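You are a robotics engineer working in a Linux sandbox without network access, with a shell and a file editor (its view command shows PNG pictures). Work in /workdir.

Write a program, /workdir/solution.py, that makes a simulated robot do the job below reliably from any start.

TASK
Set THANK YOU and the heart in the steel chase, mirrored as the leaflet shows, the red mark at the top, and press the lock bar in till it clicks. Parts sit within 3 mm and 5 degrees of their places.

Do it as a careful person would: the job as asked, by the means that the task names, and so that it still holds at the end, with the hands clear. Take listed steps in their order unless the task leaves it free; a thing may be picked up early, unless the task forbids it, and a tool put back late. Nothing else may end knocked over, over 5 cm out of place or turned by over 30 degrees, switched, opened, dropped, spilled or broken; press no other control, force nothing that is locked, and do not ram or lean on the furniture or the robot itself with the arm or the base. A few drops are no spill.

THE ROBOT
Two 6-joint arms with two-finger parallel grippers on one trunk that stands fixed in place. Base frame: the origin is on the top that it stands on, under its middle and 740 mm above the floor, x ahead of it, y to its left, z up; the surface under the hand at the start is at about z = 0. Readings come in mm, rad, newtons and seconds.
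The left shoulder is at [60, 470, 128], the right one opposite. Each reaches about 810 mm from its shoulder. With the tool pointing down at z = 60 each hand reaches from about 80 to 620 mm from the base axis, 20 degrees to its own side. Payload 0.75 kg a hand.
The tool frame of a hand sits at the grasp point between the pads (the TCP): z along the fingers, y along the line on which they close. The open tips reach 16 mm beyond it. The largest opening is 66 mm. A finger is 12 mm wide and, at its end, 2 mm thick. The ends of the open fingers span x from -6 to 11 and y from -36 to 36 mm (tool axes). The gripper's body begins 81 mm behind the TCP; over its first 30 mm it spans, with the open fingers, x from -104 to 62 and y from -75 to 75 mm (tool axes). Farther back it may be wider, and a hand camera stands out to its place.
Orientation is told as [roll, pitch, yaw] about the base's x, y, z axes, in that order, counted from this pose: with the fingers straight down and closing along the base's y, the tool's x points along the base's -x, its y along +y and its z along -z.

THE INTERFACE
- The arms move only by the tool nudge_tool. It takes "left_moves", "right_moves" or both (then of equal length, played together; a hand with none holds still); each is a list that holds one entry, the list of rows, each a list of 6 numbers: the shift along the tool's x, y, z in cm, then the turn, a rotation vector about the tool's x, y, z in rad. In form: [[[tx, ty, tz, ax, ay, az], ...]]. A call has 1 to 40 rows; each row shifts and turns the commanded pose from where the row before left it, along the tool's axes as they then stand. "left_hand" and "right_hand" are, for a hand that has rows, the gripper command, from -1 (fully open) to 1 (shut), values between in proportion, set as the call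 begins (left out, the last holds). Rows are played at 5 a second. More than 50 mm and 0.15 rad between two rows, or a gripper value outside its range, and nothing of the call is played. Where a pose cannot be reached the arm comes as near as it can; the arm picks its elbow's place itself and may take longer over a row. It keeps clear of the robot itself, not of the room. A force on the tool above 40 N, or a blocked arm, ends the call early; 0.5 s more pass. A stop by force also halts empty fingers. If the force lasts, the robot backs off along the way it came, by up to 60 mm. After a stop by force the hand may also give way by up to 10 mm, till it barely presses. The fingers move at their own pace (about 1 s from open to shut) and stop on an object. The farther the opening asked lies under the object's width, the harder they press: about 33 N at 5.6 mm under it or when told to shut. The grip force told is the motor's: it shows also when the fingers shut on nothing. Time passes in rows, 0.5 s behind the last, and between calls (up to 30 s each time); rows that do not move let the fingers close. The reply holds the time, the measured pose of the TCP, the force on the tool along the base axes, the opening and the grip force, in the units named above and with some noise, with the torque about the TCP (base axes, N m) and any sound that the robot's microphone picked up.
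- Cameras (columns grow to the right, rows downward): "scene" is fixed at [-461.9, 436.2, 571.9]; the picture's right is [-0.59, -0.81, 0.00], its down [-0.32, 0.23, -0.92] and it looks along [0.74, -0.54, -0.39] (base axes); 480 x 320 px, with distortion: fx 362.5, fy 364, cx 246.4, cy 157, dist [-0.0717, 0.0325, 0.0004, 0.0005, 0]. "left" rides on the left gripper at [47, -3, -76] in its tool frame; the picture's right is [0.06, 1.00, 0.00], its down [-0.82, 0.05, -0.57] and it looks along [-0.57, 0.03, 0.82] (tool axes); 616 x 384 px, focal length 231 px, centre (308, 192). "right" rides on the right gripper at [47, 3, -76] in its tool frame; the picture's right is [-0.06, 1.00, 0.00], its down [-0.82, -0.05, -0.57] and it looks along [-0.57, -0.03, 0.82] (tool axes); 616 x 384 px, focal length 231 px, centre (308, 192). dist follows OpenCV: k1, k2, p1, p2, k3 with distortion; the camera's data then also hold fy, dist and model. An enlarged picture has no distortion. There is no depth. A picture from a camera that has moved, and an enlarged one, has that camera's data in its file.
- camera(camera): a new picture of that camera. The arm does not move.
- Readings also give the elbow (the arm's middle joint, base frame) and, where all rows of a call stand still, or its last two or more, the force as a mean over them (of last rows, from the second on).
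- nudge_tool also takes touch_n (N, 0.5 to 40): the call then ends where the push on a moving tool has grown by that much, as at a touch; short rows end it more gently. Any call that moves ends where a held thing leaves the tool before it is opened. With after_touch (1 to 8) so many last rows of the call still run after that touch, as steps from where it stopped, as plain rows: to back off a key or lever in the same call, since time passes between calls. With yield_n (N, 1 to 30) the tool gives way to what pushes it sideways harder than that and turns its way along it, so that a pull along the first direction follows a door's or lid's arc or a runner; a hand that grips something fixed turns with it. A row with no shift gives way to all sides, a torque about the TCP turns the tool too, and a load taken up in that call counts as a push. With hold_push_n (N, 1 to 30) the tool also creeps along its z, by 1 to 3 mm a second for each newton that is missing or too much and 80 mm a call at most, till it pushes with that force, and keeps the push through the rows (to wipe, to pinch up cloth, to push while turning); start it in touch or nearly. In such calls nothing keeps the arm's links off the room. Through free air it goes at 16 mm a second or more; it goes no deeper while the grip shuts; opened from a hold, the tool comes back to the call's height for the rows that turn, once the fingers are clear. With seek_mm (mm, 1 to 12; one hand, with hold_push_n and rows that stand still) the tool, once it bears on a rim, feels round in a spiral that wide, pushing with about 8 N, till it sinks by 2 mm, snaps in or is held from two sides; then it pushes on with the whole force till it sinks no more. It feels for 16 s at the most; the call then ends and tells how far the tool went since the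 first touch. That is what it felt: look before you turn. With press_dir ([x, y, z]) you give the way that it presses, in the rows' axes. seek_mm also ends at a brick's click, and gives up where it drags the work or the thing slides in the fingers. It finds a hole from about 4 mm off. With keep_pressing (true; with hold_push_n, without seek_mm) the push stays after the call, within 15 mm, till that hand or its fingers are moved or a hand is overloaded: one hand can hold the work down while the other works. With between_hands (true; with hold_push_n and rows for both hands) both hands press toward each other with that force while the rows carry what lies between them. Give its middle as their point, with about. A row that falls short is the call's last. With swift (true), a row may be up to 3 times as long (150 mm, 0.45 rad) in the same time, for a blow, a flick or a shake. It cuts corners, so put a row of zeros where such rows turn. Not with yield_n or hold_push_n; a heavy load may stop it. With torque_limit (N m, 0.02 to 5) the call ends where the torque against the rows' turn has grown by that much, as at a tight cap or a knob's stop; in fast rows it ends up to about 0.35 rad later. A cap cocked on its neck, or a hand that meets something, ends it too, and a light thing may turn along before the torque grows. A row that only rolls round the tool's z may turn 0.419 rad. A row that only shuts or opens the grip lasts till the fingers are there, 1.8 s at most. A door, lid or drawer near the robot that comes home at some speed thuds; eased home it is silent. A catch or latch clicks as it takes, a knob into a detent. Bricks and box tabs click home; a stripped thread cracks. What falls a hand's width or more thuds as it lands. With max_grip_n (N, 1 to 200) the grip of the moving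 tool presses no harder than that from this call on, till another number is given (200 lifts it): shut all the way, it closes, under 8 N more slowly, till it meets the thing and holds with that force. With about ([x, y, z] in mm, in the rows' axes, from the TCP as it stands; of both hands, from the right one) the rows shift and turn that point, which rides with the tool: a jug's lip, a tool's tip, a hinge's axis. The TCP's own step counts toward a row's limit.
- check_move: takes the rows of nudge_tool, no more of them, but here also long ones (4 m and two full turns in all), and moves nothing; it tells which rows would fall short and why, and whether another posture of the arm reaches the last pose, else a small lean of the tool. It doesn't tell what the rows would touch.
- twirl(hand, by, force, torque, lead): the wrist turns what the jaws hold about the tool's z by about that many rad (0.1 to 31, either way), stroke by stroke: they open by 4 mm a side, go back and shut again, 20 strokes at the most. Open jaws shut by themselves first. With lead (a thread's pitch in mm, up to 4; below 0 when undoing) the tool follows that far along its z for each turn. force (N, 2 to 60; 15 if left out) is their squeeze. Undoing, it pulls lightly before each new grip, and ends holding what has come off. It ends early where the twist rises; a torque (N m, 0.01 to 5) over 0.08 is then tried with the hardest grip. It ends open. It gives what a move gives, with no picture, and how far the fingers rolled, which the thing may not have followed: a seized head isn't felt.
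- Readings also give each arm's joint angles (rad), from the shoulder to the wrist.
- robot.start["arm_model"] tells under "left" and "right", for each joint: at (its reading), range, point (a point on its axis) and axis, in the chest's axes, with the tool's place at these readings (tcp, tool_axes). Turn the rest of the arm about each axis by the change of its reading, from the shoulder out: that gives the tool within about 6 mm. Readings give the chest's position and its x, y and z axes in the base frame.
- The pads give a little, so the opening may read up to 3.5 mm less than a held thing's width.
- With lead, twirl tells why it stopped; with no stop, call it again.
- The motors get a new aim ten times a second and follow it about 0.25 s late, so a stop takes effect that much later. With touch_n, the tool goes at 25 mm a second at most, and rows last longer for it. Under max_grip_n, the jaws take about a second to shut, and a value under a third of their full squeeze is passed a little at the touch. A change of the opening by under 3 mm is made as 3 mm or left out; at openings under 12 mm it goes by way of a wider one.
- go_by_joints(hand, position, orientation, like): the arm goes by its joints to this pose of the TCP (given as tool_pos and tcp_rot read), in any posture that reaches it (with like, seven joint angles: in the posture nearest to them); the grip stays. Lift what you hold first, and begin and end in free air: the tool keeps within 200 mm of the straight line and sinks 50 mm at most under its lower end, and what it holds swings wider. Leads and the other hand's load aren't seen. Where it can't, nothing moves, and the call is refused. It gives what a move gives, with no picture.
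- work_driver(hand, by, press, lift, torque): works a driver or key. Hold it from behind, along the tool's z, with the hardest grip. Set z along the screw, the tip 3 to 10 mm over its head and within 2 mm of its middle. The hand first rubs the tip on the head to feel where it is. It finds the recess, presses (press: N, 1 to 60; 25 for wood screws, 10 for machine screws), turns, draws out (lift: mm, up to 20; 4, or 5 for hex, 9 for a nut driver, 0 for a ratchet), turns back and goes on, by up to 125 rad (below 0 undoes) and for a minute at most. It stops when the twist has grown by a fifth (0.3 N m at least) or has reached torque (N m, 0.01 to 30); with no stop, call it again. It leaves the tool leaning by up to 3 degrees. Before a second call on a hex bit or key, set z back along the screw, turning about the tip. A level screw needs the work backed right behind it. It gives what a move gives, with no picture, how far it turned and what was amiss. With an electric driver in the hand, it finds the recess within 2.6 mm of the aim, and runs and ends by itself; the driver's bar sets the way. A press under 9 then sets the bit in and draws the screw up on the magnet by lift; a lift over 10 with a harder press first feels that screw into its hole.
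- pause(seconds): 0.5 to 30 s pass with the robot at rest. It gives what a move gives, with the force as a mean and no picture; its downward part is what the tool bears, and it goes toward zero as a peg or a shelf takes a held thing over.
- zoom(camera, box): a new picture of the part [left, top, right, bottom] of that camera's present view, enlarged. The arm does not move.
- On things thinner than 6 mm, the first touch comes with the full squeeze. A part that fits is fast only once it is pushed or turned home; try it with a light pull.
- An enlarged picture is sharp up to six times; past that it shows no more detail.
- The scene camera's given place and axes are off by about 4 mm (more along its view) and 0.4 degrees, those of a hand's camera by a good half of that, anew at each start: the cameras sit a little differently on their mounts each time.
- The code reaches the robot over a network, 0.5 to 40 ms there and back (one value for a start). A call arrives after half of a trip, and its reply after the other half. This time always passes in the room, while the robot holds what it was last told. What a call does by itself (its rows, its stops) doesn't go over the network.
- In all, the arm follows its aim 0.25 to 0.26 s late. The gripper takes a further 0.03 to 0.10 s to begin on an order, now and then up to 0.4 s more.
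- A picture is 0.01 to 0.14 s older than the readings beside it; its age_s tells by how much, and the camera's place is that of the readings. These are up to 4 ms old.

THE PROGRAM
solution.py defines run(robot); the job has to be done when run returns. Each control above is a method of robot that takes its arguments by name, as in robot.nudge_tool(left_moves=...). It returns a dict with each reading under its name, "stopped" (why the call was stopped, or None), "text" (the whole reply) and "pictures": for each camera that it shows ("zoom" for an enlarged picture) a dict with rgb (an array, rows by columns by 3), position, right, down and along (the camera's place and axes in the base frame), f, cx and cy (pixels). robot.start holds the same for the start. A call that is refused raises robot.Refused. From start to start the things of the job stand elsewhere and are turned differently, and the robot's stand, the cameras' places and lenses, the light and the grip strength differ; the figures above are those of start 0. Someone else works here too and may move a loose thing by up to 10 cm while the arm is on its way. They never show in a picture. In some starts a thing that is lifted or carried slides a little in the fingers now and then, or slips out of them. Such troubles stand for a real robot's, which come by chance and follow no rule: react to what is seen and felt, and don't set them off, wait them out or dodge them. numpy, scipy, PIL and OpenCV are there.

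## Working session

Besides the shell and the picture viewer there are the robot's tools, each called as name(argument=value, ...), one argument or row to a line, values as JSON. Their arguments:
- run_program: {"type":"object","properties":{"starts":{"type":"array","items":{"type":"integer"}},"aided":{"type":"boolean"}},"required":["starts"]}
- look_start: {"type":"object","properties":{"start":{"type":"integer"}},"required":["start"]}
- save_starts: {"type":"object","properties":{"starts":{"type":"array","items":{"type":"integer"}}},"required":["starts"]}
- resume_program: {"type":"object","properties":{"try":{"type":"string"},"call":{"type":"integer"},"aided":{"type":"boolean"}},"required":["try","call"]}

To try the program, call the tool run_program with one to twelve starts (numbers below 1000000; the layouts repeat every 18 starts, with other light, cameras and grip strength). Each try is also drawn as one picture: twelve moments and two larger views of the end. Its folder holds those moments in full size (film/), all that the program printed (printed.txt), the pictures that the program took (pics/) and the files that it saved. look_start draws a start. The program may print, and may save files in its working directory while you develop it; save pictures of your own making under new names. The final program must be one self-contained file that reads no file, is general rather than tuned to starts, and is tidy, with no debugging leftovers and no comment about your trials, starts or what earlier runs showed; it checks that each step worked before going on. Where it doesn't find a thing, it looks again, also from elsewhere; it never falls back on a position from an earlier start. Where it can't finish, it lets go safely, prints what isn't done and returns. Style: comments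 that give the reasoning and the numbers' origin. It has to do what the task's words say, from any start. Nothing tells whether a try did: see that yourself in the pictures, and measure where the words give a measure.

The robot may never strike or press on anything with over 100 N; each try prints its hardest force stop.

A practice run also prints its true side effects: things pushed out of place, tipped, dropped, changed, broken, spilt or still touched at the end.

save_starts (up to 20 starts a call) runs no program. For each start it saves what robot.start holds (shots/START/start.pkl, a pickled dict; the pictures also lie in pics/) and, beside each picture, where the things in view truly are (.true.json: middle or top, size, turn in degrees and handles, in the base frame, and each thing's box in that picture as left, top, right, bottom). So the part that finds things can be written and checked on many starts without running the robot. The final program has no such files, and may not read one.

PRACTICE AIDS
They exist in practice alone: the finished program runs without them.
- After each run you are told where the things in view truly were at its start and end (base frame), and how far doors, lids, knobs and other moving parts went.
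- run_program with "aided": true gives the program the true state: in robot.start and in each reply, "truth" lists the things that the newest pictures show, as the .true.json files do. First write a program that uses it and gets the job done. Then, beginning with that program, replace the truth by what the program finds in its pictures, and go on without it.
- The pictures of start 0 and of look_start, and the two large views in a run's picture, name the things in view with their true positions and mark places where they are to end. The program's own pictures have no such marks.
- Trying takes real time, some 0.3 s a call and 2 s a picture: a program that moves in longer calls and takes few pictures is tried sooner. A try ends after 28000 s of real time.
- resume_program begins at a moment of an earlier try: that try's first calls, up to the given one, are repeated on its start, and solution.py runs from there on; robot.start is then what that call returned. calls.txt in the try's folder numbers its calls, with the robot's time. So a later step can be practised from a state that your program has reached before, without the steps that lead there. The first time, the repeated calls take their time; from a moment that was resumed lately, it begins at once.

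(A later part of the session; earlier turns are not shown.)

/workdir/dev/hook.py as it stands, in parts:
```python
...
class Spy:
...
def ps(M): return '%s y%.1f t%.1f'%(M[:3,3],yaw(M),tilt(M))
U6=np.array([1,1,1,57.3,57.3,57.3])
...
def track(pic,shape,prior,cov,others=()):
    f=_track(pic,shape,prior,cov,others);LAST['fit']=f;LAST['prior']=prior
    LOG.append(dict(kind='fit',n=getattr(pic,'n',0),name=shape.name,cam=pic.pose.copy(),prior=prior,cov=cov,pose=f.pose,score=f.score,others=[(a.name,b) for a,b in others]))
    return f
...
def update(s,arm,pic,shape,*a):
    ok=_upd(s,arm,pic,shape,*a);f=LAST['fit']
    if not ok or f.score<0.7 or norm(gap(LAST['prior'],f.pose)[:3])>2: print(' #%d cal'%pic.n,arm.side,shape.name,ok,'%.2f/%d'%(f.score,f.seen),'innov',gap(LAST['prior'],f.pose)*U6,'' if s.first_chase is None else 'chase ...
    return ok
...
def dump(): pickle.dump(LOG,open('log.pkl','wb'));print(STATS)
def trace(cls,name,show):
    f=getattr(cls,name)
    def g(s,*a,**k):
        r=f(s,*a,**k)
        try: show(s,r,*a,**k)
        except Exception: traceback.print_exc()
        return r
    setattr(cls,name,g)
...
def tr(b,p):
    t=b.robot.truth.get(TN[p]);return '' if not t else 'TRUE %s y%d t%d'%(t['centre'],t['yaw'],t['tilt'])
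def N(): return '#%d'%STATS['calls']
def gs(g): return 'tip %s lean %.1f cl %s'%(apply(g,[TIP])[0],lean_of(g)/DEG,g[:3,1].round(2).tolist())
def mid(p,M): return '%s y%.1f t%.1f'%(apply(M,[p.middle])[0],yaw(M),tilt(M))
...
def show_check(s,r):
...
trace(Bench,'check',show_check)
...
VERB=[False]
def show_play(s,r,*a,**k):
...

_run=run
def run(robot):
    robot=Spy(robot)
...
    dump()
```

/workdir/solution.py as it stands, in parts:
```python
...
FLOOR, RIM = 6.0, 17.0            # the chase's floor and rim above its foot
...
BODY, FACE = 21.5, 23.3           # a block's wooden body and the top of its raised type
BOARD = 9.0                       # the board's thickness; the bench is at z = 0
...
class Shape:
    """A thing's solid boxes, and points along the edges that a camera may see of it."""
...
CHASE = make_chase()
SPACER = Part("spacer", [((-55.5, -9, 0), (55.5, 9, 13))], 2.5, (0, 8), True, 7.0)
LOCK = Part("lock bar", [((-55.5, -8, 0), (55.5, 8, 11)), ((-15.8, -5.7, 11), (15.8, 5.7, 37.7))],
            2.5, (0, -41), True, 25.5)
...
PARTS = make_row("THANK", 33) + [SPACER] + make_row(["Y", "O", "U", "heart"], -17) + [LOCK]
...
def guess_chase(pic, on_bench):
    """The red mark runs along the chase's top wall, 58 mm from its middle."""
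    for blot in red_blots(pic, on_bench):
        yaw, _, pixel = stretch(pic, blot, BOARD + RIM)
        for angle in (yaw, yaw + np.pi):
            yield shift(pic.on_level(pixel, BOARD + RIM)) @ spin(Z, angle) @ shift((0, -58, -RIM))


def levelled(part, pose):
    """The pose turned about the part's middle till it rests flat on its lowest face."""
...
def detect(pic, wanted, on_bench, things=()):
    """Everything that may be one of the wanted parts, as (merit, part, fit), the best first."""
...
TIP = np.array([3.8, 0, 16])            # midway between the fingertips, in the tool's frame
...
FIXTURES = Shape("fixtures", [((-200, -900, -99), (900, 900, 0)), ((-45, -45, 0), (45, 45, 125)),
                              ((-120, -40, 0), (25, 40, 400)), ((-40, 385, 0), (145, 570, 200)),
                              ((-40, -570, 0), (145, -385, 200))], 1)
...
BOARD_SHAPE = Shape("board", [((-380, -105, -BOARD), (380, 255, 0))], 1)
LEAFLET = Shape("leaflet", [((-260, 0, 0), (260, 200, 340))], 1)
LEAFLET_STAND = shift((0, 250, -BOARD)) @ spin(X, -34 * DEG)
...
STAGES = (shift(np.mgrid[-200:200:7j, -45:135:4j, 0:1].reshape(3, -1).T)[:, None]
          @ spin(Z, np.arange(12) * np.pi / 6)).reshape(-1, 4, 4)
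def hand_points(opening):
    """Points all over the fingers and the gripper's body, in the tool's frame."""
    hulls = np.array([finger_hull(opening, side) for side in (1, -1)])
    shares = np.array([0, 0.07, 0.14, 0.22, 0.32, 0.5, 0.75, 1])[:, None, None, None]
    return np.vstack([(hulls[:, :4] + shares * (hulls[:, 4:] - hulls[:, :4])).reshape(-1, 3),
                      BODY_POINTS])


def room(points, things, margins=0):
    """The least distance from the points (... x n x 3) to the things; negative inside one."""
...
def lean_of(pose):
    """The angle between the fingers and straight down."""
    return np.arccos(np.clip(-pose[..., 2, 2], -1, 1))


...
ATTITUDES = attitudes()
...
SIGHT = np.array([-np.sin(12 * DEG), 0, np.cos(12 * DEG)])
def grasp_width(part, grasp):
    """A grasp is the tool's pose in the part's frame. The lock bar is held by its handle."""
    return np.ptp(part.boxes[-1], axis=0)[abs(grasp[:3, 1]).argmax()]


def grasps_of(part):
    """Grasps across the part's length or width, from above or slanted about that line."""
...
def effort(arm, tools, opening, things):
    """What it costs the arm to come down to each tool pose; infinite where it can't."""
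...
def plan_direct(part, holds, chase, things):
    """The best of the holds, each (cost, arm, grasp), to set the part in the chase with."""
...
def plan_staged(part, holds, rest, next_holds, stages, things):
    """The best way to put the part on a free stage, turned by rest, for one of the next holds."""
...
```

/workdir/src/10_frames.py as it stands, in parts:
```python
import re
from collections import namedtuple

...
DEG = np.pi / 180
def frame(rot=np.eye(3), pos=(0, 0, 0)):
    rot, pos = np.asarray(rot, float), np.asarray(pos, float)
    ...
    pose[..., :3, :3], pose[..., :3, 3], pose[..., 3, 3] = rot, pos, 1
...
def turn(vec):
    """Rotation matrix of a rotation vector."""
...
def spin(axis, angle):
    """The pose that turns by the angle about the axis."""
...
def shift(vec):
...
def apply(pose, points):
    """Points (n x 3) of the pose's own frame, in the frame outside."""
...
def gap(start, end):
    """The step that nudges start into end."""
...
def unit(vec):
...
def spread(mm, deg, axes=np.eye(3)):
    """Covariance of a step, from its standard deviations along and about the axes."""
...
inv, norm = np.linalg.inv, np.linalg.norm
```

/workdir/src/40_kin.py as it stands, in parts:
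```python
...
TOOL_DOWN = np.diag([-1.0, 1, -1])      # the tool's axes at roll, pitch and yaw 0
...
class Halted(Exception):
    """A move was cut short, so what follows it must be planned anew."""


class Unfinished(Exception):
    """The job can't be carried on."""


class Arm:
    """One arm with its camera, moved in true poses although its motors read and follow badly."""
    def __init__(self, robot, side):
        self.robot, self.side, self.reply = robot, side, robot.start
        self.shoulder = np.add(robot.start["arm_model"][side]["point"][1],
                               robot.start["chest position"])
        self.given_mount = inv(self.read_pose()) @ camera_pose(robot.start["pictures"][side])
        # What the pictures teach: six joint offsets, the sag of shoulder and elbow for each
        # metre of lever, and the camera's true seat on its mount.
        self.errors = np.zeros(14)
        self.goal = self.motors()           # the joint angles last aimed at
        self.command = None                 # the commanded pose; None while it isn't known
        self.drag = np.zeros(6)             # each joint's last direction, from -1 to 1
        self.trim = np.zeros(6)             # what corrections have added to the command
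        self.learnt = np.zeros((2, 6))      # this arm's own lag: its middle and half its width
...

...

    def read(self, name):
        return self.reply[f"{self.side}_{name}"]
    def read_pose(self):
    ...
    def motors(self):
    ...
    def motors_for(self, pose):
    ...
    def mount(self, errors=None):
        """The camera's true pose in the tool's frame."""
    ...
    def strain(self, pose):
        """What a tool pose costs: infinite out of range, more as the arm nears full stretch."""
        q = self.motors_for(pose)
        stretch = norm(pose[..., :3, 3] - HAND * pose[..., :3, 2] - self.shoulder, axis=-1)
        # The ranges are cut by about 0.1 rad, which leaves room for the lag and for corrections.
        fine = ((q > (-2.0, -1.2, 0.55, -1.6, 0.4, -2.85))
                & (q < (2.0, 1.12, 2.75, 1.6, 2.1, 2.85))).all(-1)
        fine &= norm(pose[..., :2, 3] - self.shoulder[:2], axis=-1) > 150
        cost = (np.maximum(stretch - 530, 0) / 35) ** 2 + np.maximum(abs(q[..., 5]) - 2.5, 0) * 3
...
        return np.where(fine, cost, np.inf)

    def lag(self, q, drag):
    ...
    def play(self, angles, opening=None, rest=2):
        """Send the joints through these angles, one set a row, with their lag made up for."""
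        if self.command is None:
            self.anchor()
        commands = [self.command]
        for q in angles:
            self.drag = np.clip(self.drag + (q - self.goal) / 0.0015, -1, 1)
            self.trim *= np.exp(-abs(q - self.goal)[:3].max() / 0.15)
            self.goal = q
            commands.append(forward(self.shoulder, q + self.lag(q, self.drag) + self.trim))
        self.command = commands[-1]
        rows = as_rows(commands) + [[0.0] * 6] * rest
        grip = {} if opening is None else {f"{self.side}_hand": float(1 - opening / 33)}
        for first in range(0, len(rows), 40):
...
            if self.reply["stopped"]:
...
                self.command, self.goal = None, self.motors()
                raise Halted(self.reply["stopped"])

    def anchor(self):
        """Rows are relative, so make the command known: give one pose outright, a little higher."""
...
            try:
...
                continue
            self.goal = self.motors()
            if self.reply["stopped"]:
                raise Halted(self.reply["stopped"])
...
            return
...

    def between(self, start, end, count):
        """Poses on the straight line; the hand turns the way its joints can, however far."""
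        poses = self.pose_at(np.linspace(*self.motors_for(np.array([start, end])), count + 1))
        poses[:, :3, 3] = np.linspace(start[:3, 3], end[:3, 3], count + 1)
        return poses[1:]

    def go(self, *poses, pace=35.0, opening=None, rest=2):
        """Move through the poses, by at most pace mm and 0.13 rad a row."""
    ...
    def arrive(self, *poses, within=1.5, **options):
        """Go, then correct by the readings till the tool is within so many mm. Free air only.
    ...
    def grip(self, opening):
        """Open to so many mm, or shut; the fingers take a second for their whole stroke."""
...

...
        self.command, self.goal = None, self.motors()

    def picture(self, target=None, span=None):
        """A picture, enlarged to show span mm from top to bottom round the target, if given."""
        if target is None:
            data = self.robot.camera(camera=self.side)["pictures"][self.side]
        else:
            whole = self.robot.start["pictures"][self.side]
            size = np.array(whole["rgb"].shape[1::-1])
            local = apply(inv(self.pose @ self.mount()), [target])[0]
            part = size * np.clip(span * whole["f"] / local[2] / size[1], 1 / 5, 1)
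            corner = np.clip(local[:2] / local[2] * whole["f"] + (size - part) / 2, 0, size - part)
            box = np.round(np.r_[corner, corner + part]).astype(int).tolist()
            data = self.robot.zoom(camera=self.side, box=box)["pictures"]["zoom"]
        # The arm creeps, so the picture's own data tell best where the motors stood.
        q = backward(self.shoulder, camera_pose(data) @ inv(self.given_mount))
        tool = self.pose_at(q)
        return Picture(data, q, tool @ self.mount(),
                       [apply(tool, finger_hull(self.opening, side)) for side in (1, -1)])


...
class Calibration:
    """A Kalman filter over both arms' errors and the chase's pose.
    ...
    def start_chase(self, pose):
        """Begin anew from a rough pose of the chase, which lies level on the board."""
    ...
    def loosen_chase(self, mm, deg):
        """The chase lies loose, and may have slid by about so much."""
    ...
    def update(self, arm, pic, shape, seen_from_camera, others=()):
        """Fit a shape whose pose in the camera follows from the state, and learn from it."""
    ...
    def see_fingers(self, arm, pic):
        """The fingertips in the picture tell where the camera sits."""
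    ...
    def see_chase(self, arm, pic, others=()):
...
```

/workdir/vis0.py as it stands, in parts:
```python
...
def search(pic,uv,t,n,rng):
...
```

```bash
cd /workdir; python3 - <<'EOF'
s=open('src/40_kin.py').read()
s=s.replace('''        self.learnt = np.zeros((2, 6))      # this arm's own lag: its middle and half its width

''','''        self.learnt = np.zeros((2, 6))      # this arm's own lag: its middle and half its width
        self.shunned = []                   # joint angles that it was stopped from reaching
        self.clicked = False                # whether a catch was heard while it moved

    def order(self, control, **arguments):
        self.reply = getattr(self.robot, control)(**arguments)
        self.clicked |= bool(re.search("heard:.*(snap|click)", self.reply["text"]))

''')
s=s.replace('''        return np.where(fine, cost, np.inf)
''','''        for other in self.shunned:
            cost = cost + 8 * (abs(q - other).max(-1) < 0.15)
        return np.where(fine, cost, np.inf)
''')
s=s.replace('''            self.reply = self.robot.nudge_tool(**{f"{self.side}_moves": [rows[first:first + 40]]},
                                               **grip)
            if self.reply["stopped"]:
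''','''            self.order("nudge_tool", **{f"{self.side}_moves": [rows[first:first + 40]]}, **grip)
            if self.reply["stopped"]:
                self.shunned = self.shunned[-5:] + [self.goal]
''')
a=s.index('    def anchor(');b=s.index('    def between(')
s=s[:a]+'''    def anchor(self):
        """Rows are relative, so make the command known: give one pose outright, a little higher."""
        before, here = self.motors(), self.read_pose()
        inward = unit((self.shoulder - here[:3, 3]) * (1, 1, 0))
        for step in (25 * Z, 25 * Z + 15 * inward, 40 * Z + 40 * inward):
            pose = shift(step) @ here
            angles = Rotation.from_matrix(pose[:3, :3] @ TOOL_DOWN).as_euler("xyz")
            try:
                self.order("go_by_joints", hand=self.side, position=pose[:3, 3].tolist(),
                           orientation=angles.tolist(), like=self.read("joint angles"))
            except self.robot.Refused:
                continue
            self.goal = self.motors()
            if self.reply["stopped"]:
                raise Halted(self.reply["stopped"])
            self.command, self.drag, self.trim = pose, np.sign(self.goal - before), np.zeros(6)
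            return
        raise Unfinished(f"the {self.side} arm can't get away from where it stands")

'''+s[b:]
a=s.index('    def press(');b=s.index('    def picture(')
s=s[:a]+'''    def press(self, depth=0.0, **options):
        """Bear down along the fingers for three seconds, going depth mm on with the command."""
        rows = [[0, 0, depth / 150, 0, 0, 0]] * 15
        self.order("nudge_tool", **{f"{self.side}_moves": [rows]}, **options)
        self.command, self.goal = None, self.motors()

'''+s[b:]
s=s.replace('''    """A move was cut short, so what follows it must be planned anew."""
''','''    """A move was cut short, so what follows it must be planned anew."""


class Unfinished(Exception):
    """The job can't be carried on."""
''')
open('src/40_kin.py','w').write(s)
s=open('src/10_frames.py').read()
s=s.replace("from collections import namedtuple","import re\nfrom collections import namedtuple")
open('src/10_frames.py','w').write(s)
EOF
cat > src/60_bench.py <<'EOF'


# ----------------------------------------------------------------------------
# The bench: moving over it and finding the things on it.
# ----------------------------------------------------------------------------

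def on_bench(point):
    """The part of the bench that the arms work on, short of the leaflet and its pictures."""
    return -60 < point[0] < 570 and abs(point[1]) < 560


def sweep(near):
    """Points that cover the bench in pictures of 240 by 380 mm, the nearest first."""
    points = np.mgrid[80:460:4j, -385:385:6j, 20:21].reshape(3, -1).T
    return points[np.argsort(norm(points - near, axis=1))]


def misfit(part, pose):
    """The step from the part's place to its pose in the chase's frame."""
    steps = gap(part.places, pose)
    return steps[norm(steps[:, 3:], axis=1).argmin()]


class Bench:
    """The arms, and what they have seen of the things on the bench."""

    def __init__(self, robot):
        self.arms = [Arm(robot, "left"), Arm(robot, "right")]
        self.calibration = Calibration(self.arms)
        self.fixtures = [(FIXTURES, np.eye(4))]
        self.loose = {}                     # the loose parts' poses, as last seen
        self.set = {}                       # the poses of those in the chase, in its frame
        self.held = None                    # the part in the working arm's hand
        self.working = None                 # the arm that is not parked
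        self.suspects = []                  # (score, place) of what had only the edges of a part

    @property
    def chase(self):
        return self.calibration.chase

    def forme(self, chase):
        """The chase at this pose and the parts set in it, as (shape, pose) pairs."""
        return [(CHASE, chase)] + [(part, chase @ pose) for part, pose in self.set.items()]

    def things(self, but=None):
        forme = [] if self.calibration.first_chase is None else self.forme(self.chase)
        return [thing for thing in forme + list(self.loose.items()) if thing[0] is not but]

    def travel(self, arm, goal, load=np.zeros((0, 3)), **options):
        """Go up, across and down; load holds the corners of a held part, in the tool's frame.

        Across, all of the hand and its load passes 14 mm over the highest thing on the bench,
        and no higher, so that a part that slips out hasn't far to fall. The hand turns only
        180 mm or more from the mast, as its body sweeps round by 130 mm.
        """
        if self.working not in (arm, None):
            self.park(self.working)
        self.working = arm
        if arm.command is None:
            arm.anchor()
        start, points = arm.aim, np.vstack([hand_points(66), load])
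        tops = [apply(pose, shape.corners)[:, 2].max() for shape, pose in self.things()]
        over = max([BOARD + FLOOR + FACE] + tops) + 14
        way = np.concatenate([[start, start], arm.between(start, goal, 10), [goal]])
        if norm(gap(start, goal)[3:]) > 0.3 or norm(gap(start, goal)[:2]) > 60:
            way[1:-1, :2, 3] *= np.maximum(180 / norm(way[1:-1, :2, 3], axis=1, keepdims=True), 1)
        way[:, 2, 3] += np.maximum(over - apply(way, points)[..., 2].min(1), 0)
        arm.arrive(*way, goal, **options)

    def park(self, arm):
        """Out of the other arm's way, over its own end of the bench."""
        self.working = arm
        self.travel(arm, frame(TOOL_DOWN, (290, 0.9 * arm.shoulder[1], 170)), within=30)
        self.working = None

    def view(self, target, distance, sight=-Z, arms=None, heading=None):
        """Bring a camera to that distance from the target, looking nearly along sight.

        heading is the wish for the tool's x. Returns the arm, or None if neither gets there.
        """
        best = (np.inf, None, None)
        sights = ATTITUDES @ SIGHT
        for arm in arms or self.arms:
            poses = frame(ATTITUDES, target - distance * sights - ATTITUDES @ arm.mount()[:3, 3])
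            cost = 0.3 * arm.strain(poses) + (norm(sights - sight, axis=1) / 0.25) ** 2
            cost += 0.3 * abs(arm.motors_for(poses) - arm.goal).max(1) + (arm is not self.working)
            if heading is not None:
                cost += (norm(ATTITUDES[:, :, 0] - heading, axis=1) / 0.4) ** 2
            points = apply(poses, hand_points(66))
            cost[(room(points, self.fixtures) < 20) | (points[..., 2].min(1) < 65)] = np.inf
            if cost.min() < best[0]:
                best = (cost.min(), arm, poses[cost.argmin()])
        _, arm, pose = best
        if arm:
            try:
                self.travel(arm, pose, opening=66, within=30, rest=3)
            except Halted:
                return None
        return arm

    def find_chase(self, near):
        for target in [near, *sweep(near)]:
            arm = self.view(target, 320)
            if arm:
                pic = arm.picture()
                for guess in guess_chase(pic, on_bench):
                    fit = track(pic, CHASE, guess, spread((4, 4, 8), (2, 2, 6)), self.forme(guess)[1:])
                    if fit.score > 0.65 and fit.seen > 500:
                        self.calibration.start_chase(fit.pose)
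                        return
        raise Unfinished("the chase was not found")

    def calibrate(self, arm):
        """View the chase with the hand turned and leaning every way."""
        target = apply(self.chase, [RIM * Z])[0]
        out = unit((target - arm.shoulder) * (1, 1, 0))
        across = np.cross(Z, out)
        views = [(290, 0.4 * out, -out), (250, 0.2 * out + 0.4 * across, -across),
                 (250, 0.4 * out, out), (250, 0.2 * out - 0.4 * across, across), (200, 0.1 * out, -out)]
        seen = 0
        for distance, slant, heading in views:
            if self.view(target, distance, unit(slant - Z), [arm], heading):
                seen += self.calibration.see_chase(arm, arm.picture(target, 230), self.things(CHASE))
        return seen >= 4

    def get_bearings(self):
        for arm in self.arms:
            seen = self.calibration.see_fingers(arm, arm.picture(apply(arm.pose, [10 * Z])[0], 70))
            self.park(arm)
            if not seen:
                self.calibration.see_fingers(arm, arm.picture(apply(arm.pose, [10 * Z])[0], 70))
        # The search begins where both arms reach, for that is where the work has to lie.
        self.find_chase(np.array([300, 0, 20]))
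        self.fixtures += [(BOARD_SHAPE, self.chase), (LEAFLET, self.chase @ LEAFLET_STAND)]
        for arm in sorted(self.arms, key=lambda arm: arm is not self.working):
            if not self.calibrate(arm):
                self.find_chase(self.chase[:3, 3])
                if not self.calibrate(arm):
                    raise Unfinished(f"the {arm.side} camera did not make out the chase")
        self.fixtures[1:] = [(BOARD_SHAPE, self.chase), (LEAFLET, self.chase @ LEAFLET_STAND)]

    def notice(self, pic):
        """Enter the loose parts that the picture shows, and return them."""
        wanted = [part for part in PARTS if part not in self.set and part is not self.held]
        forme, seen = self.forme(self.chase), {}
        for merit, part, fit in detect(pic, wanted, on_bench, forme):
            middle = apply(fit.pose, [part.middle])
            if room(middle, forme[1:] + list(seen.items())) < 3:
                continue                    # that place is taken by a better match
            if merit > 0.65:
                seen.setdefault(part, fit.pose)
            elif fit.score > 0.5:
                self.suspects.append((fit.score, middle[0]))
        self.loose.update(seen)
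        return seen

    def searches(self, near):
        """Views to search by, as (target, distance, sight): from above first, then slanted.

        A block that lies on its side shows its type only to a slanted view from that side.
        """
        slants = [unit(np.array([np.cos(a), np.sin(a), -1])) for a in np.array([0, 2, 4, 1, 3, 5]) * np.pi / 3]
        self.suspects, visited = [], []
        for target in [near, *sweep(near)]:
            yield target, 320, -Z
        for _, place in sorted(self.suspects, key=lambda suspect: -suspect[0]):
            if room(place[None], self.things(CHASE)) > 12 and all(norm(place - v) > 40 for v in visited):
                visited.append(place)
                yield place, 200, -Z
                yield from ((place, 200, sight) for sight in slants)
        for sight in slants:
            for target in sweep(near):
                yield target, 300, sight

    def locate(self, near):
        """Search till every part's place is known."""
        def missing():
            return [part.name for part in PARTS if part not in {**self.loose, **self.set}]

        for target, distance, sight in self.searches(near):
            if not missing():
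                return
            arm = self.view(target, distance, sight)
            if arm:
                self.notice(arm.picture(target, 0.75 * distance))
        if missing():
            raise Unfinished("not found: " + ", ".join(missing()))

    def look_closely(self, part, arm, tool):
        """See the part from just behind a tool pose, so that the same errors hold for both."""
        last = self.loose.pop(part)
        target, span = apply(last, [part.middle])[0], 70 + part.size[0]
        if not self.view(target, 100 + 0.6 * span, tool[:3, :3] @ SIGHT, [arm], tool[:3, 0]):
            self.loose[part] = last
            return False
        pic = arm.picture(target, span)
        if part not in self.notice(pic):
            fit = track(pic, part, last, spread(4, 4), self.things())
            if merit_of(pic, part, fit, self.things()) < 0.5:
                self.locate(target)
                return False
            self.loose[part] = fit.pose
        return True

    def see_forme(self):
        """A picture of the chase from above that bears out where the chase is."""
        for distance in (220, 260, 300):
            target = apply(self.chase, [RIM * Z])[0]
            arm = self.view(target, distance)
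            if arm:
                pic = arm.picture(target, 0.85 * distance)
                if self.calibration.see_chase(arm, pic, self.things(CHASE)):
                    return pic
            self.calibration.loosen_chase(3, 2)
            if distance == 260:
                self.find_chase(target)
        raise Unfinished("the chase was lost from sight")

    def check(self):
        """Measure the parts in the chase; one that isn't at its place counts as loose again."""
        self.calibration.loosen_chase(0.7, 0.3)
        pic = self.see_forme()
        for part, pose in list(self.set.items())[::-1]:
            others = self.things(part)
            # A block has room to drop flat, but a bar may hang with one end on the rim.
            cov = spread((2, 2, 0.3), (0.3, 0.3, 2)) if part.ink else spread(2, (0.3, 2, 1), self.chase[:3, :3])
            pose = shift((0, 0, FLOOR - pose[2, 3])) @ levelled(part, pose)
            fit = track(pic, part, self.chase @ pose, cov, others)
            self.set[part] = inv(self.chase) @ fit.pose
            if merit_of(pic, part, fit, others) < 0.4 or not near_place(part, self.set[part]):
                del self.set[part]
        self.locate(self.chase[:3, 3])


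def near_place(part, pose):
    """Whether a part stands so that the pushes still to come will bring it home."""
    slack = (5, 18 if part is SPACER else 5, 3.5, 6 * DEG, 3 * DEG, 8 * DEG)
    return (abs(misfit(part, pose)) < slack).all()
EOF
rm src/60_job.py
cat > src/70_job.py <<'EOF'


# ----------------------------------------------------------------------------
# The job.
# ----------------------------------------------------------------------------

class Job(Bench):
    """Sets the parts one by one, each step chosen from what was last seen and felt."""

    def __init__(self, robot):
        super().__init__(robot)
        self.grasp = None                   # the tool's pose in the held part's frame

    @property
    def due(self):
        return next((part for part in PARTS if part not in self.set), None)

    def plan(self, part, holds, rest):
        """Straight into the chase if the part is due and that is easy, else upright onto a stage.

        A part on its side (rest) that no hand can stand up from there is first laid elsewhere.
        """
        things = self.fixtures + self.things(part)
        around = [thing for thing in things if thing[0] is not CHASE and thing[0] not in self.set]
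        stages = self.fixtures[1][1] @ STAGES
        every = [(0, arm, grasp) for arm in self.arms for grasp in grasps_of(part)]
        plan = plan_direct(part, holds * (part is self.due and not self.blockers(part)), self.chase, around)
        if plan.cost > 5:
            finals = [plan_direct(part, [hold], self.chase, self.fixtures)[:3] for hold in every]
            staged = plan_staged(part, holds, np.eye(4), [hold for hold in finals if hold[0] < 12],
                                 stages, things)
            plan = plan if plan.cost < staged.cost + 3 else staged
        if plan.cost > 12 and rest[2, 2] < 0.5:
            slanted = [hold for hold in every
                       if max(lean_of(hold[2]), lean_of(rest @ hold[2])) < 50 * DEG]
            laid = plan_staged(part, holds, rest, slanted, stages, things)
            plan = plan if plan.cost < laid.cost + 6 else laid
        return plan

    def plan_pick(self, part, play):
        """The plan for a loose part, with the fingers play mm wider than it as they come down."""
        pose, holds = self.loose[part], []
        # Heights are 3 mm unsure from afar; what counts is the hand's height over the part's foot.
        sunk = min(room(apply(pose, part.corners), self.fixtures), 0)
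        things = [(shape, shift(sunk * Z) @ at) for shape, at in self.fixtures] + self.things(part)
        for arm in self.arms:
            for grasp in grasps_of(part):
                cost = effort(arm, (pose @ grasp)[None], grasp_width(part, grasp) + play, things)[0]
                if cost < np.inf:
                    holds.append((cost + 0.3 * (arm is not self.working), arm, grasp))
        return self.plan(part, holds, frame(levelled(part, pose)[:3, :3]))

    def blockers(self, but):
        """Loose parts that lie in or on the chase."""
        cavity = [(Shape("cavity", [((-60, -54, 0), (60, 54, 99))], 1), self.chase)]
        return [part for part, pose in self.loose.items() if part is not but
                and room(apply(pose, part.edges[:, :3]), cavity) < 0]

    def choose(self):
        """The part to take next, with its plan and the fingers' play.

        That is the part that is due, unless another lies in the chase or hems it in.
        """
        due = self.due
        neighbours = sorted((norm(pose[:3, 3] - self.loose[due][:3, 3]), part.name, part)
                            for part, pose in self.loose.items() if part is not due)
        for part in (self.blockers(due) or [due]) + [part for far, _, part in neighbours if far < 110]:
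            for play in (14, 7):
                plan = self.plan_pick(part, play)
                if plan.cost < np.inf:
                    return part, plan, play
        raise Unfinished(f"no hand can take the {due.name} from where it lies")

    def pick(self):
        """Take the next part, unless a closer look shows that it has to be planned anew."""
        part, plan, play = self.choose()
        arm, aimed = plan.arm, self.loose[part] @ plan.grasp
        if not self.look_closely(part, arm, aimed):
            return
        if near_place(part, inv(self.chase) @ self.loose[part]):
            self.set[part] = inv(self.chase) @ self.loose.pop(part)
            return
        plan = self.plan_pick(part, play)
        if plan.arm is not arm or norm(gap(aimed, self.loose[part] @ plan.grasp)[:3]) > 40:
            return
        width = grasp_width(part, plan.grasp)
        self.travel(arm, shift(22 * Z) @ self.loose[part] @ plan.grasp, opening=width + play, within=3)
        # A last look, with the fingertips just over the part: it may have been moved.
        fit = track(arm.picture(), part, self.loose[part], spread(2, 2), self.things(part))
        if fit.score < 0.5:
            return
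        self.loose[part], tool = fit.pose, fit.pose @ plan.grasp
        arm.arrive(shift(17 * Z) @ tool, within=play / 8)
        arm.go(tool, pace=8)
        if norm(gap(arm.pose, tool)[:3]) > 5:           # a finger has met something
            return
        arm.arrive(tool)
        arm.grip(0)
        if abs(arm.opening - width) > 4:
            arm.grip(min(max(width, arm.opening) + play, 66))
            return
        self.held, self.grasp = part, inv(self.loose.pop(part)) @ arm.pose
        arm.go(shift(20 * Z) @ arm.aim, pace=10)

    def see_held(self, arm):
        """Measure the grasp, and tell how far it was off: the part may slide in the fingers."""
        pic, before = arm.picture(), self.grasp
        tool = pic.pose @ inv(arm.mount())
        for mm, deg in ((2, 3), (5, 15)):
            fit = track(pic, self.held, tool @ inv(before), spread((mm, 1, mm), (1.5, deg, 2), tool[:3, :3]))
            if fit.score > 0.55:
                self.grasp = inv(fit.pose) @ tool
                break
        step = gap(inv(before), inv(self.grasp))
        return pic, norm(step[:3]) > 4 or norm(step[3:]) > 5 * DEG

    def carry(self, arm, goal, **options):
        self.travel(arm, goal @ self.grasp, apply(inv(self.grasp), self.held.corners), **options)

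    def release(self, arm, play):
        """Open by play mm and draw back; returns the part's pose as it was let go."""
        pose, opening = arm.pose @ inv(self.grasp), arm.opening + play
        self.held = None
        arm.grip(opening)
        arm.go(shift(30 * Z) @ arm.aim, pace=15)
        return pose

    def deliver(self):
        """Take the held part to the chase, or to a stage where it can be taken better."""
        arm, part = self.working, self.held
        rest = frame(levelled(part, arm.pose @ inv(self.grasp))[:3, :3])
        plan = self.plan(part, [(0, arm, self.grasp)], rest)
        if plan.final:
            self.set_in(arm, plan.goal)
        elif plan.cost < np.inf:
            self.carry(arm, shift(14 * Z) @ plan.goal, within=3)
            pic, slid = self.see_held(arm)
            self.notice(pic)
            if not slid and room(apply(plan.goal, part.edges[:, :3]), self.things()) > 8:
                self.put_down(arm)
        else:
            self.put_down(arm)

    def put_down(self, arm):
        """Lower the held part to 1.5 mm over what is under it, and let go."""
        part, drops = self.held, np.arange(0, 150, 0.5)
        poses = shift(np.outer(-drops, Z)) @ arm.aim
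        points = np.vstack([apply(inv(self.grasp), np.vstack([part.corners, part.edges[::3, :3]])),
                            hand_points(arm.opening)])
        free = room(apply(poses, points), self.fixtures + self.things())
        arm.arrive(poses[np.argmax(free < 1.5)], pace=8)
        self.loose[part] = levelled(part, self.release(arm, 12))

    def way_in(self, part):
        """Offsets from the part's place (x, y, z in mm and a tilt about y) that lead it home.

        The arm is too soft to hit gaps of 1 mm, so the part comes down 4 mm short and is pushed
        against its neighbours, 2.5 mm beyond where it meets them. The first offset is free.
        """
        x, y = np.min([np.zeros(6)] + [misfit(*entry) for entry in self.set.items()], axis=0)[:2] - 4
        push = 3.7
        if part is SPACER:      # one end first; the fingers need 13 mm between it and the row
            return [(-3.5, y - 9, 11, 5), (3, y - 9, 11, 5), (3, y - 9, 2, 0), (2, y - 9, -0.5, 0)]
        if part is LOCK:        # over the rim against the row, then one end first
            return [(-3.5, y, 18, 4), (-3.5, push, 18, 4), (-3.5, push, 11, 4), (3, push, 11, 4),
                    (3, push, 4, 0), (2, 2.5, 0.5, 0)]
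        if part.name in ("K", "heart"):     # the last of a row meets its neighbour over the rim
            return [(x, y, 16, 0), (push, y, 16, 0), (push, y, 2.5, 0), (push, push, 2.5, 0),
                    (2.5, 2.5, -0.5, 0)]
        return [(x, y, 3, 0), (push, push, 3, 0), (2.5, 2.5, -0.5, 0)]

    def set_in(self, arm, place):
        part = self.held
        offsets = np.array(self.way_in(part), float)
        way = shift(place[:3, 3] + offsets[:, :3]) @ spin(Y, offsets[:, 3] * DEG) @ frame(place[:3, :3])
        above = shift((FACE + 12 - offsets[0, 2]) * Z) @ way[0]
        self.carry(arm, self.chase @ above, within=3)
        pic, slid = self.see_held(arm)
        if slid:
            return
        self.calibration.loosen_chase(0.3, 0.1)
        hidden = self.things(CHASE) + [(part, pic.pose @ inv(arm.mount()) @ inv(self.grasp))]
        if not self.calibration.see_chase(arm, pic, hidden):
            self.see_forme()
            self.carry(arm, self.chase @ above, within=3)
        tools = self.chase @ way @ self.grasp
        arm.arrive(shift(-6 * Z) @ self.chase @ above @ self.grasp)
        arm.go(tools[0], pace=8)
        for tool in tools:
            arm.go(tool, pace=3)
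            # What stays 5 mm high stands on the rim or on a neighbour: lift it and try again.
            if gap(tool, arm.pose)[2] > 5:
                arm.go(shift(25 * Z) @ arm.aim, pace=10)
                return
        self.set[part] = inv(self.chase) @ self.release(arm, 7)
        self.check()

    def fingertips(self, point):
        """The arm and tool pose that put upright fingertips, side by side along the rows, there."""
        rots = self.chase[:3, :3] @ turn(np.outer((90 * DEG, -90 * DEG), Z)) @ TOOL_DOWN
        tools = frame(rots, apply(self.chase, [point]) - rots @ TIP)
        return min(((effort(arm, tool[None], 40, self.fixtures)[0], arm, tool)
                    for arm in self.arms for tool in tools), key=lambda way: way[0])[1:]

    def push_spacer(self):
        """Two fingertips 40 mm apart keep it square as they push it and the row above it home."""
        # The fingers' narrow sides meet the spacer's edge 7 mm from the middle of their tips.
        arm, touch = self.fingertips(self.set[SPACER][:3, 3] + (0, -9 - 7, 7))
        along, way = self.chase[:3, 1], 1 - misfit(SPACER, self.set[SPACER])[1]
        self.travel(arm, shift(22 * Z - 5 * along) @ touch, opening=40)
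        arm.arrive(shift(-5 * along) @ touch, pace=10)
        arm.go(shift((way + 4) * along) @ touch, pace=4)
        self.set[SPACER] = shift(way * Y) @ self.set[SPACER]
        back = shift((way - 5) * along) @ touch
        arm.go(back, shift(30 * Z) @ back, pace=15)
        self.check()

    def press_lock(self):
        """Press on the handle, harder and harder till the catch is heard."""
        arm, touch = self.fingertips(self.set[LOCK][:3, 3] + LOCK.size[2] * Z)
        self.travel(arm, shift(16 * Z) @ touch, opening=14)
        arm.go(shift(4 * Z) @ touch, pace=5)
        for newtons in (12, 20, 30):
            if not self.clicked:
                arm.press(hold_push_n=newtons)
        if not self.clicked:        # beyond 30 N only the command's depth presses; 40 N stop it
            arm.press(depth=20)
        arm.anchor()

    @property
    def clicked(self):
        return any(arm.clicked for arm in self.arms)

    def recover(self):
        """After a stop: feel whether the part is still held, and if not, look for it."""
        arm = self.working
        if arm is None:
            return
        where = arm.pose[:3, 3] * (1, 1, 0) + 20 * Z
        arm.play([], rest=5)
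        if self.held and abs(arm.opening - grasp_width(self.held, self.grasp)) > 4:
            self.held = None
            arm.go(shift(50 * Z) @ arm.aim)
        if not self.held:
            self.locate(where)

    def step(self):
        """Do the next thing; returns True when there is nothing more to do."""
        if self.held:
            self.deliver()
        elif SPACER in self.set and misfit(SPACER, self.set[SPACER])[1] < -3:
            self.push_spacer()
        elif self.due:
            self.pick()
        elif not self.clicked:
            self.press_lock()
        else:
            return True
        return False

    def work(self):
        self.get_bearings()
        self.locate(self.chase[:3, 3])
        halted = False
        for _ in range(120):        # a smooth job takes about 30 steps
            try:
                if halted:
                    self.recover()
                halted = False
                if self.step():
                    return
            except Halted:
                halted = True
        raise Unfinished("too many attempts")

    def withdraw(self):
        """Put down what is held and take the hands out of the way."""
        for _ in range(3):
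            try:
                if self.held:
                    self.put_down(self.working)
                if self.working:
                    self.park(self.working)
                return
            except (Halted, Unfinished):
                continue


def run(robot):
    job = Job(robot)
    try:
        job.work()
        print("The type is set and the lock bar has clicked.")
    except (Unfinished, Halted) as reason:
        left = [part.name for part in PARTS if part not in job.set]
        print(f"Not done: {reason}. Not set: {', '.join(left) or 'nothing'}; the lock bar has not clicked.")
    job.withdraw()
EOF
python3 - <<'EOF'
s=open('/workdir/dev/hook.py').read()
a=s.index("trace(Bench,'notice'")
b=s.index("VERB=[False]")
s=s[:a]+'''trace(Bench,'notice',lambda s,r,pic:r and print(N(),'notice',[p.name for p in r]))
trace(Bench,'look_closely',lambda s,r,p,*a:print(N(),'close',p.name,r,mid(p,s.loose[p]),tr(s,p)))
def show_plan(s,r,p,h,rest):
    t=('plan',p.name,'%.1f'%r.cost)+(() if r.arm is None else (r.arm.side,'final' if r.final else 'stage '+ps(r.goal),gs(r.grasp)))
    if t[3:5]!=LAST.get('plan',t[:0])[3:5] or t[1]!=LAST['plan'][1]: print(N(),*t)
    LAST['plan']=t
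trace(Job,'plan',show_plan)
trace(Job,'pick',lambda s,r:print(N(),'pick',s.held and (s.held.name,gs(s.grasp)),s.working.opening,'last fit %.2f'%LAST['fit'].score,gap(LAST['prior'],LAST['fit'].pose)*U6))
trace(Job,'see_held',lambda s,r,a:print(N(),'held','%.2f/%d'%(LAST['fit'].score,LAST['fit'].seen),gs(s.grasp),'moved',gap(LAST['prior'],LAST['fit'].pose)*U6,'SLID' if r[1] else ''))
trace(Job,'recover',lambda s,r:print(N(),'RECOVER',s.held and s.held.name))
_merit=merit_of;MER={}
def merit_of(pic,part,fit,others=()):
    MER[part]=m=_merit(pic,part,fit,others);return m
def show_check(s,r):
    print(N(),'check',' | '.join('%s %.2f %s'%(p.name,MER.get(p,0),(misfit(p,m)*U6)[[0,1,5] if p.ink else slice(6)]) for p,m in s.set.items()))
trace(Bench,'check',show_check)
trace(Arm,'press',lambda s,r,**k:print(N(),'press',k,s.pose[:3,3],s.read('wrist_force'),s.reply['stopped'],s.clicked))
_rel=Job.release
def release(s,arm,play):
    print(N(),'release',s.held.name,'miss',gap(arm.aim,arm.pose)*U6,'F',arm.read('wrist_force'));return _rel(s,arm,play)
Job.release=release
'''+s[b:]
s=s.replace("""    print(' #%d cal'%pic.n""","""    if not ok or f.score<0.7 or norm(gap(LAST['prior'],f.pose)[:3])>2: print(' #%d cal'%pic.n""")
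s+='''
_run=run
def run(robot):
    robot=Spy(robot)
    try: _run(robot)
    except Exception: traceback.print_exc(file=__import__('sys').stdout)
    dump()
'''
open('/workdir/dev/hook.py','w').write(s)
EOF
cat > mk.sh <<'EOF'
#!/bin/sh
cd /workdir; cat src/*.py dev/hook.py "$@" > solution.py; python3 -m pyflakes solution.py 2>/dev/null; python3 -c "import ast;ast.parse(open('solution.py').read())"
EOF
chmod +x mk.sh; ./mk.sh; python3 -c "
exec(open('/workdir/solution.py').read())"
```

```text
(no output)
```

```bash
cd /workdir; python3 - <<'EOF'
s=open('src/60_bench.py').read()
a=s.index("        last = self.loose.pop(part)\n");b=s.index("        if part not in self.notice(pic):")
s=s[:a]+'''        target, span = apply(self.loose[part], [part.middle])[0], 70 + part.size[0]
        if not self.view(target, 100 + 0.6 * span, tool[:3, :3] @ SIGHT, [arm], tool[:3, 0]):
            return False
        pic, last = arm.picture(target, span), self.loose.pop(part)
'''+s[b:]
open('src/60_bench.py','w').write(s)
s=open('src/70_job.py').read()
a=s.index("        arm.go(tools[0], pace=8)\n");b=s.index("                arm.go(shift(25 * Z) @ arm.aim, pace=10)")
s=s[:a]+'''        for i, tool in enumerate(tools):
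            arm.go(tool, pace=3 if i else 8)
            # Friction holds it up by 4 mm at most; higher, it stands on the rim or a neighbour.
            if gap(tool, arm.pose)[2] > (6 if i < len(tools) - 1 else 4.5):
'''+s[b:]
open('src/70_job.py','w').write(s)
EOF
./mk.sh
```

```text
(no output)
```

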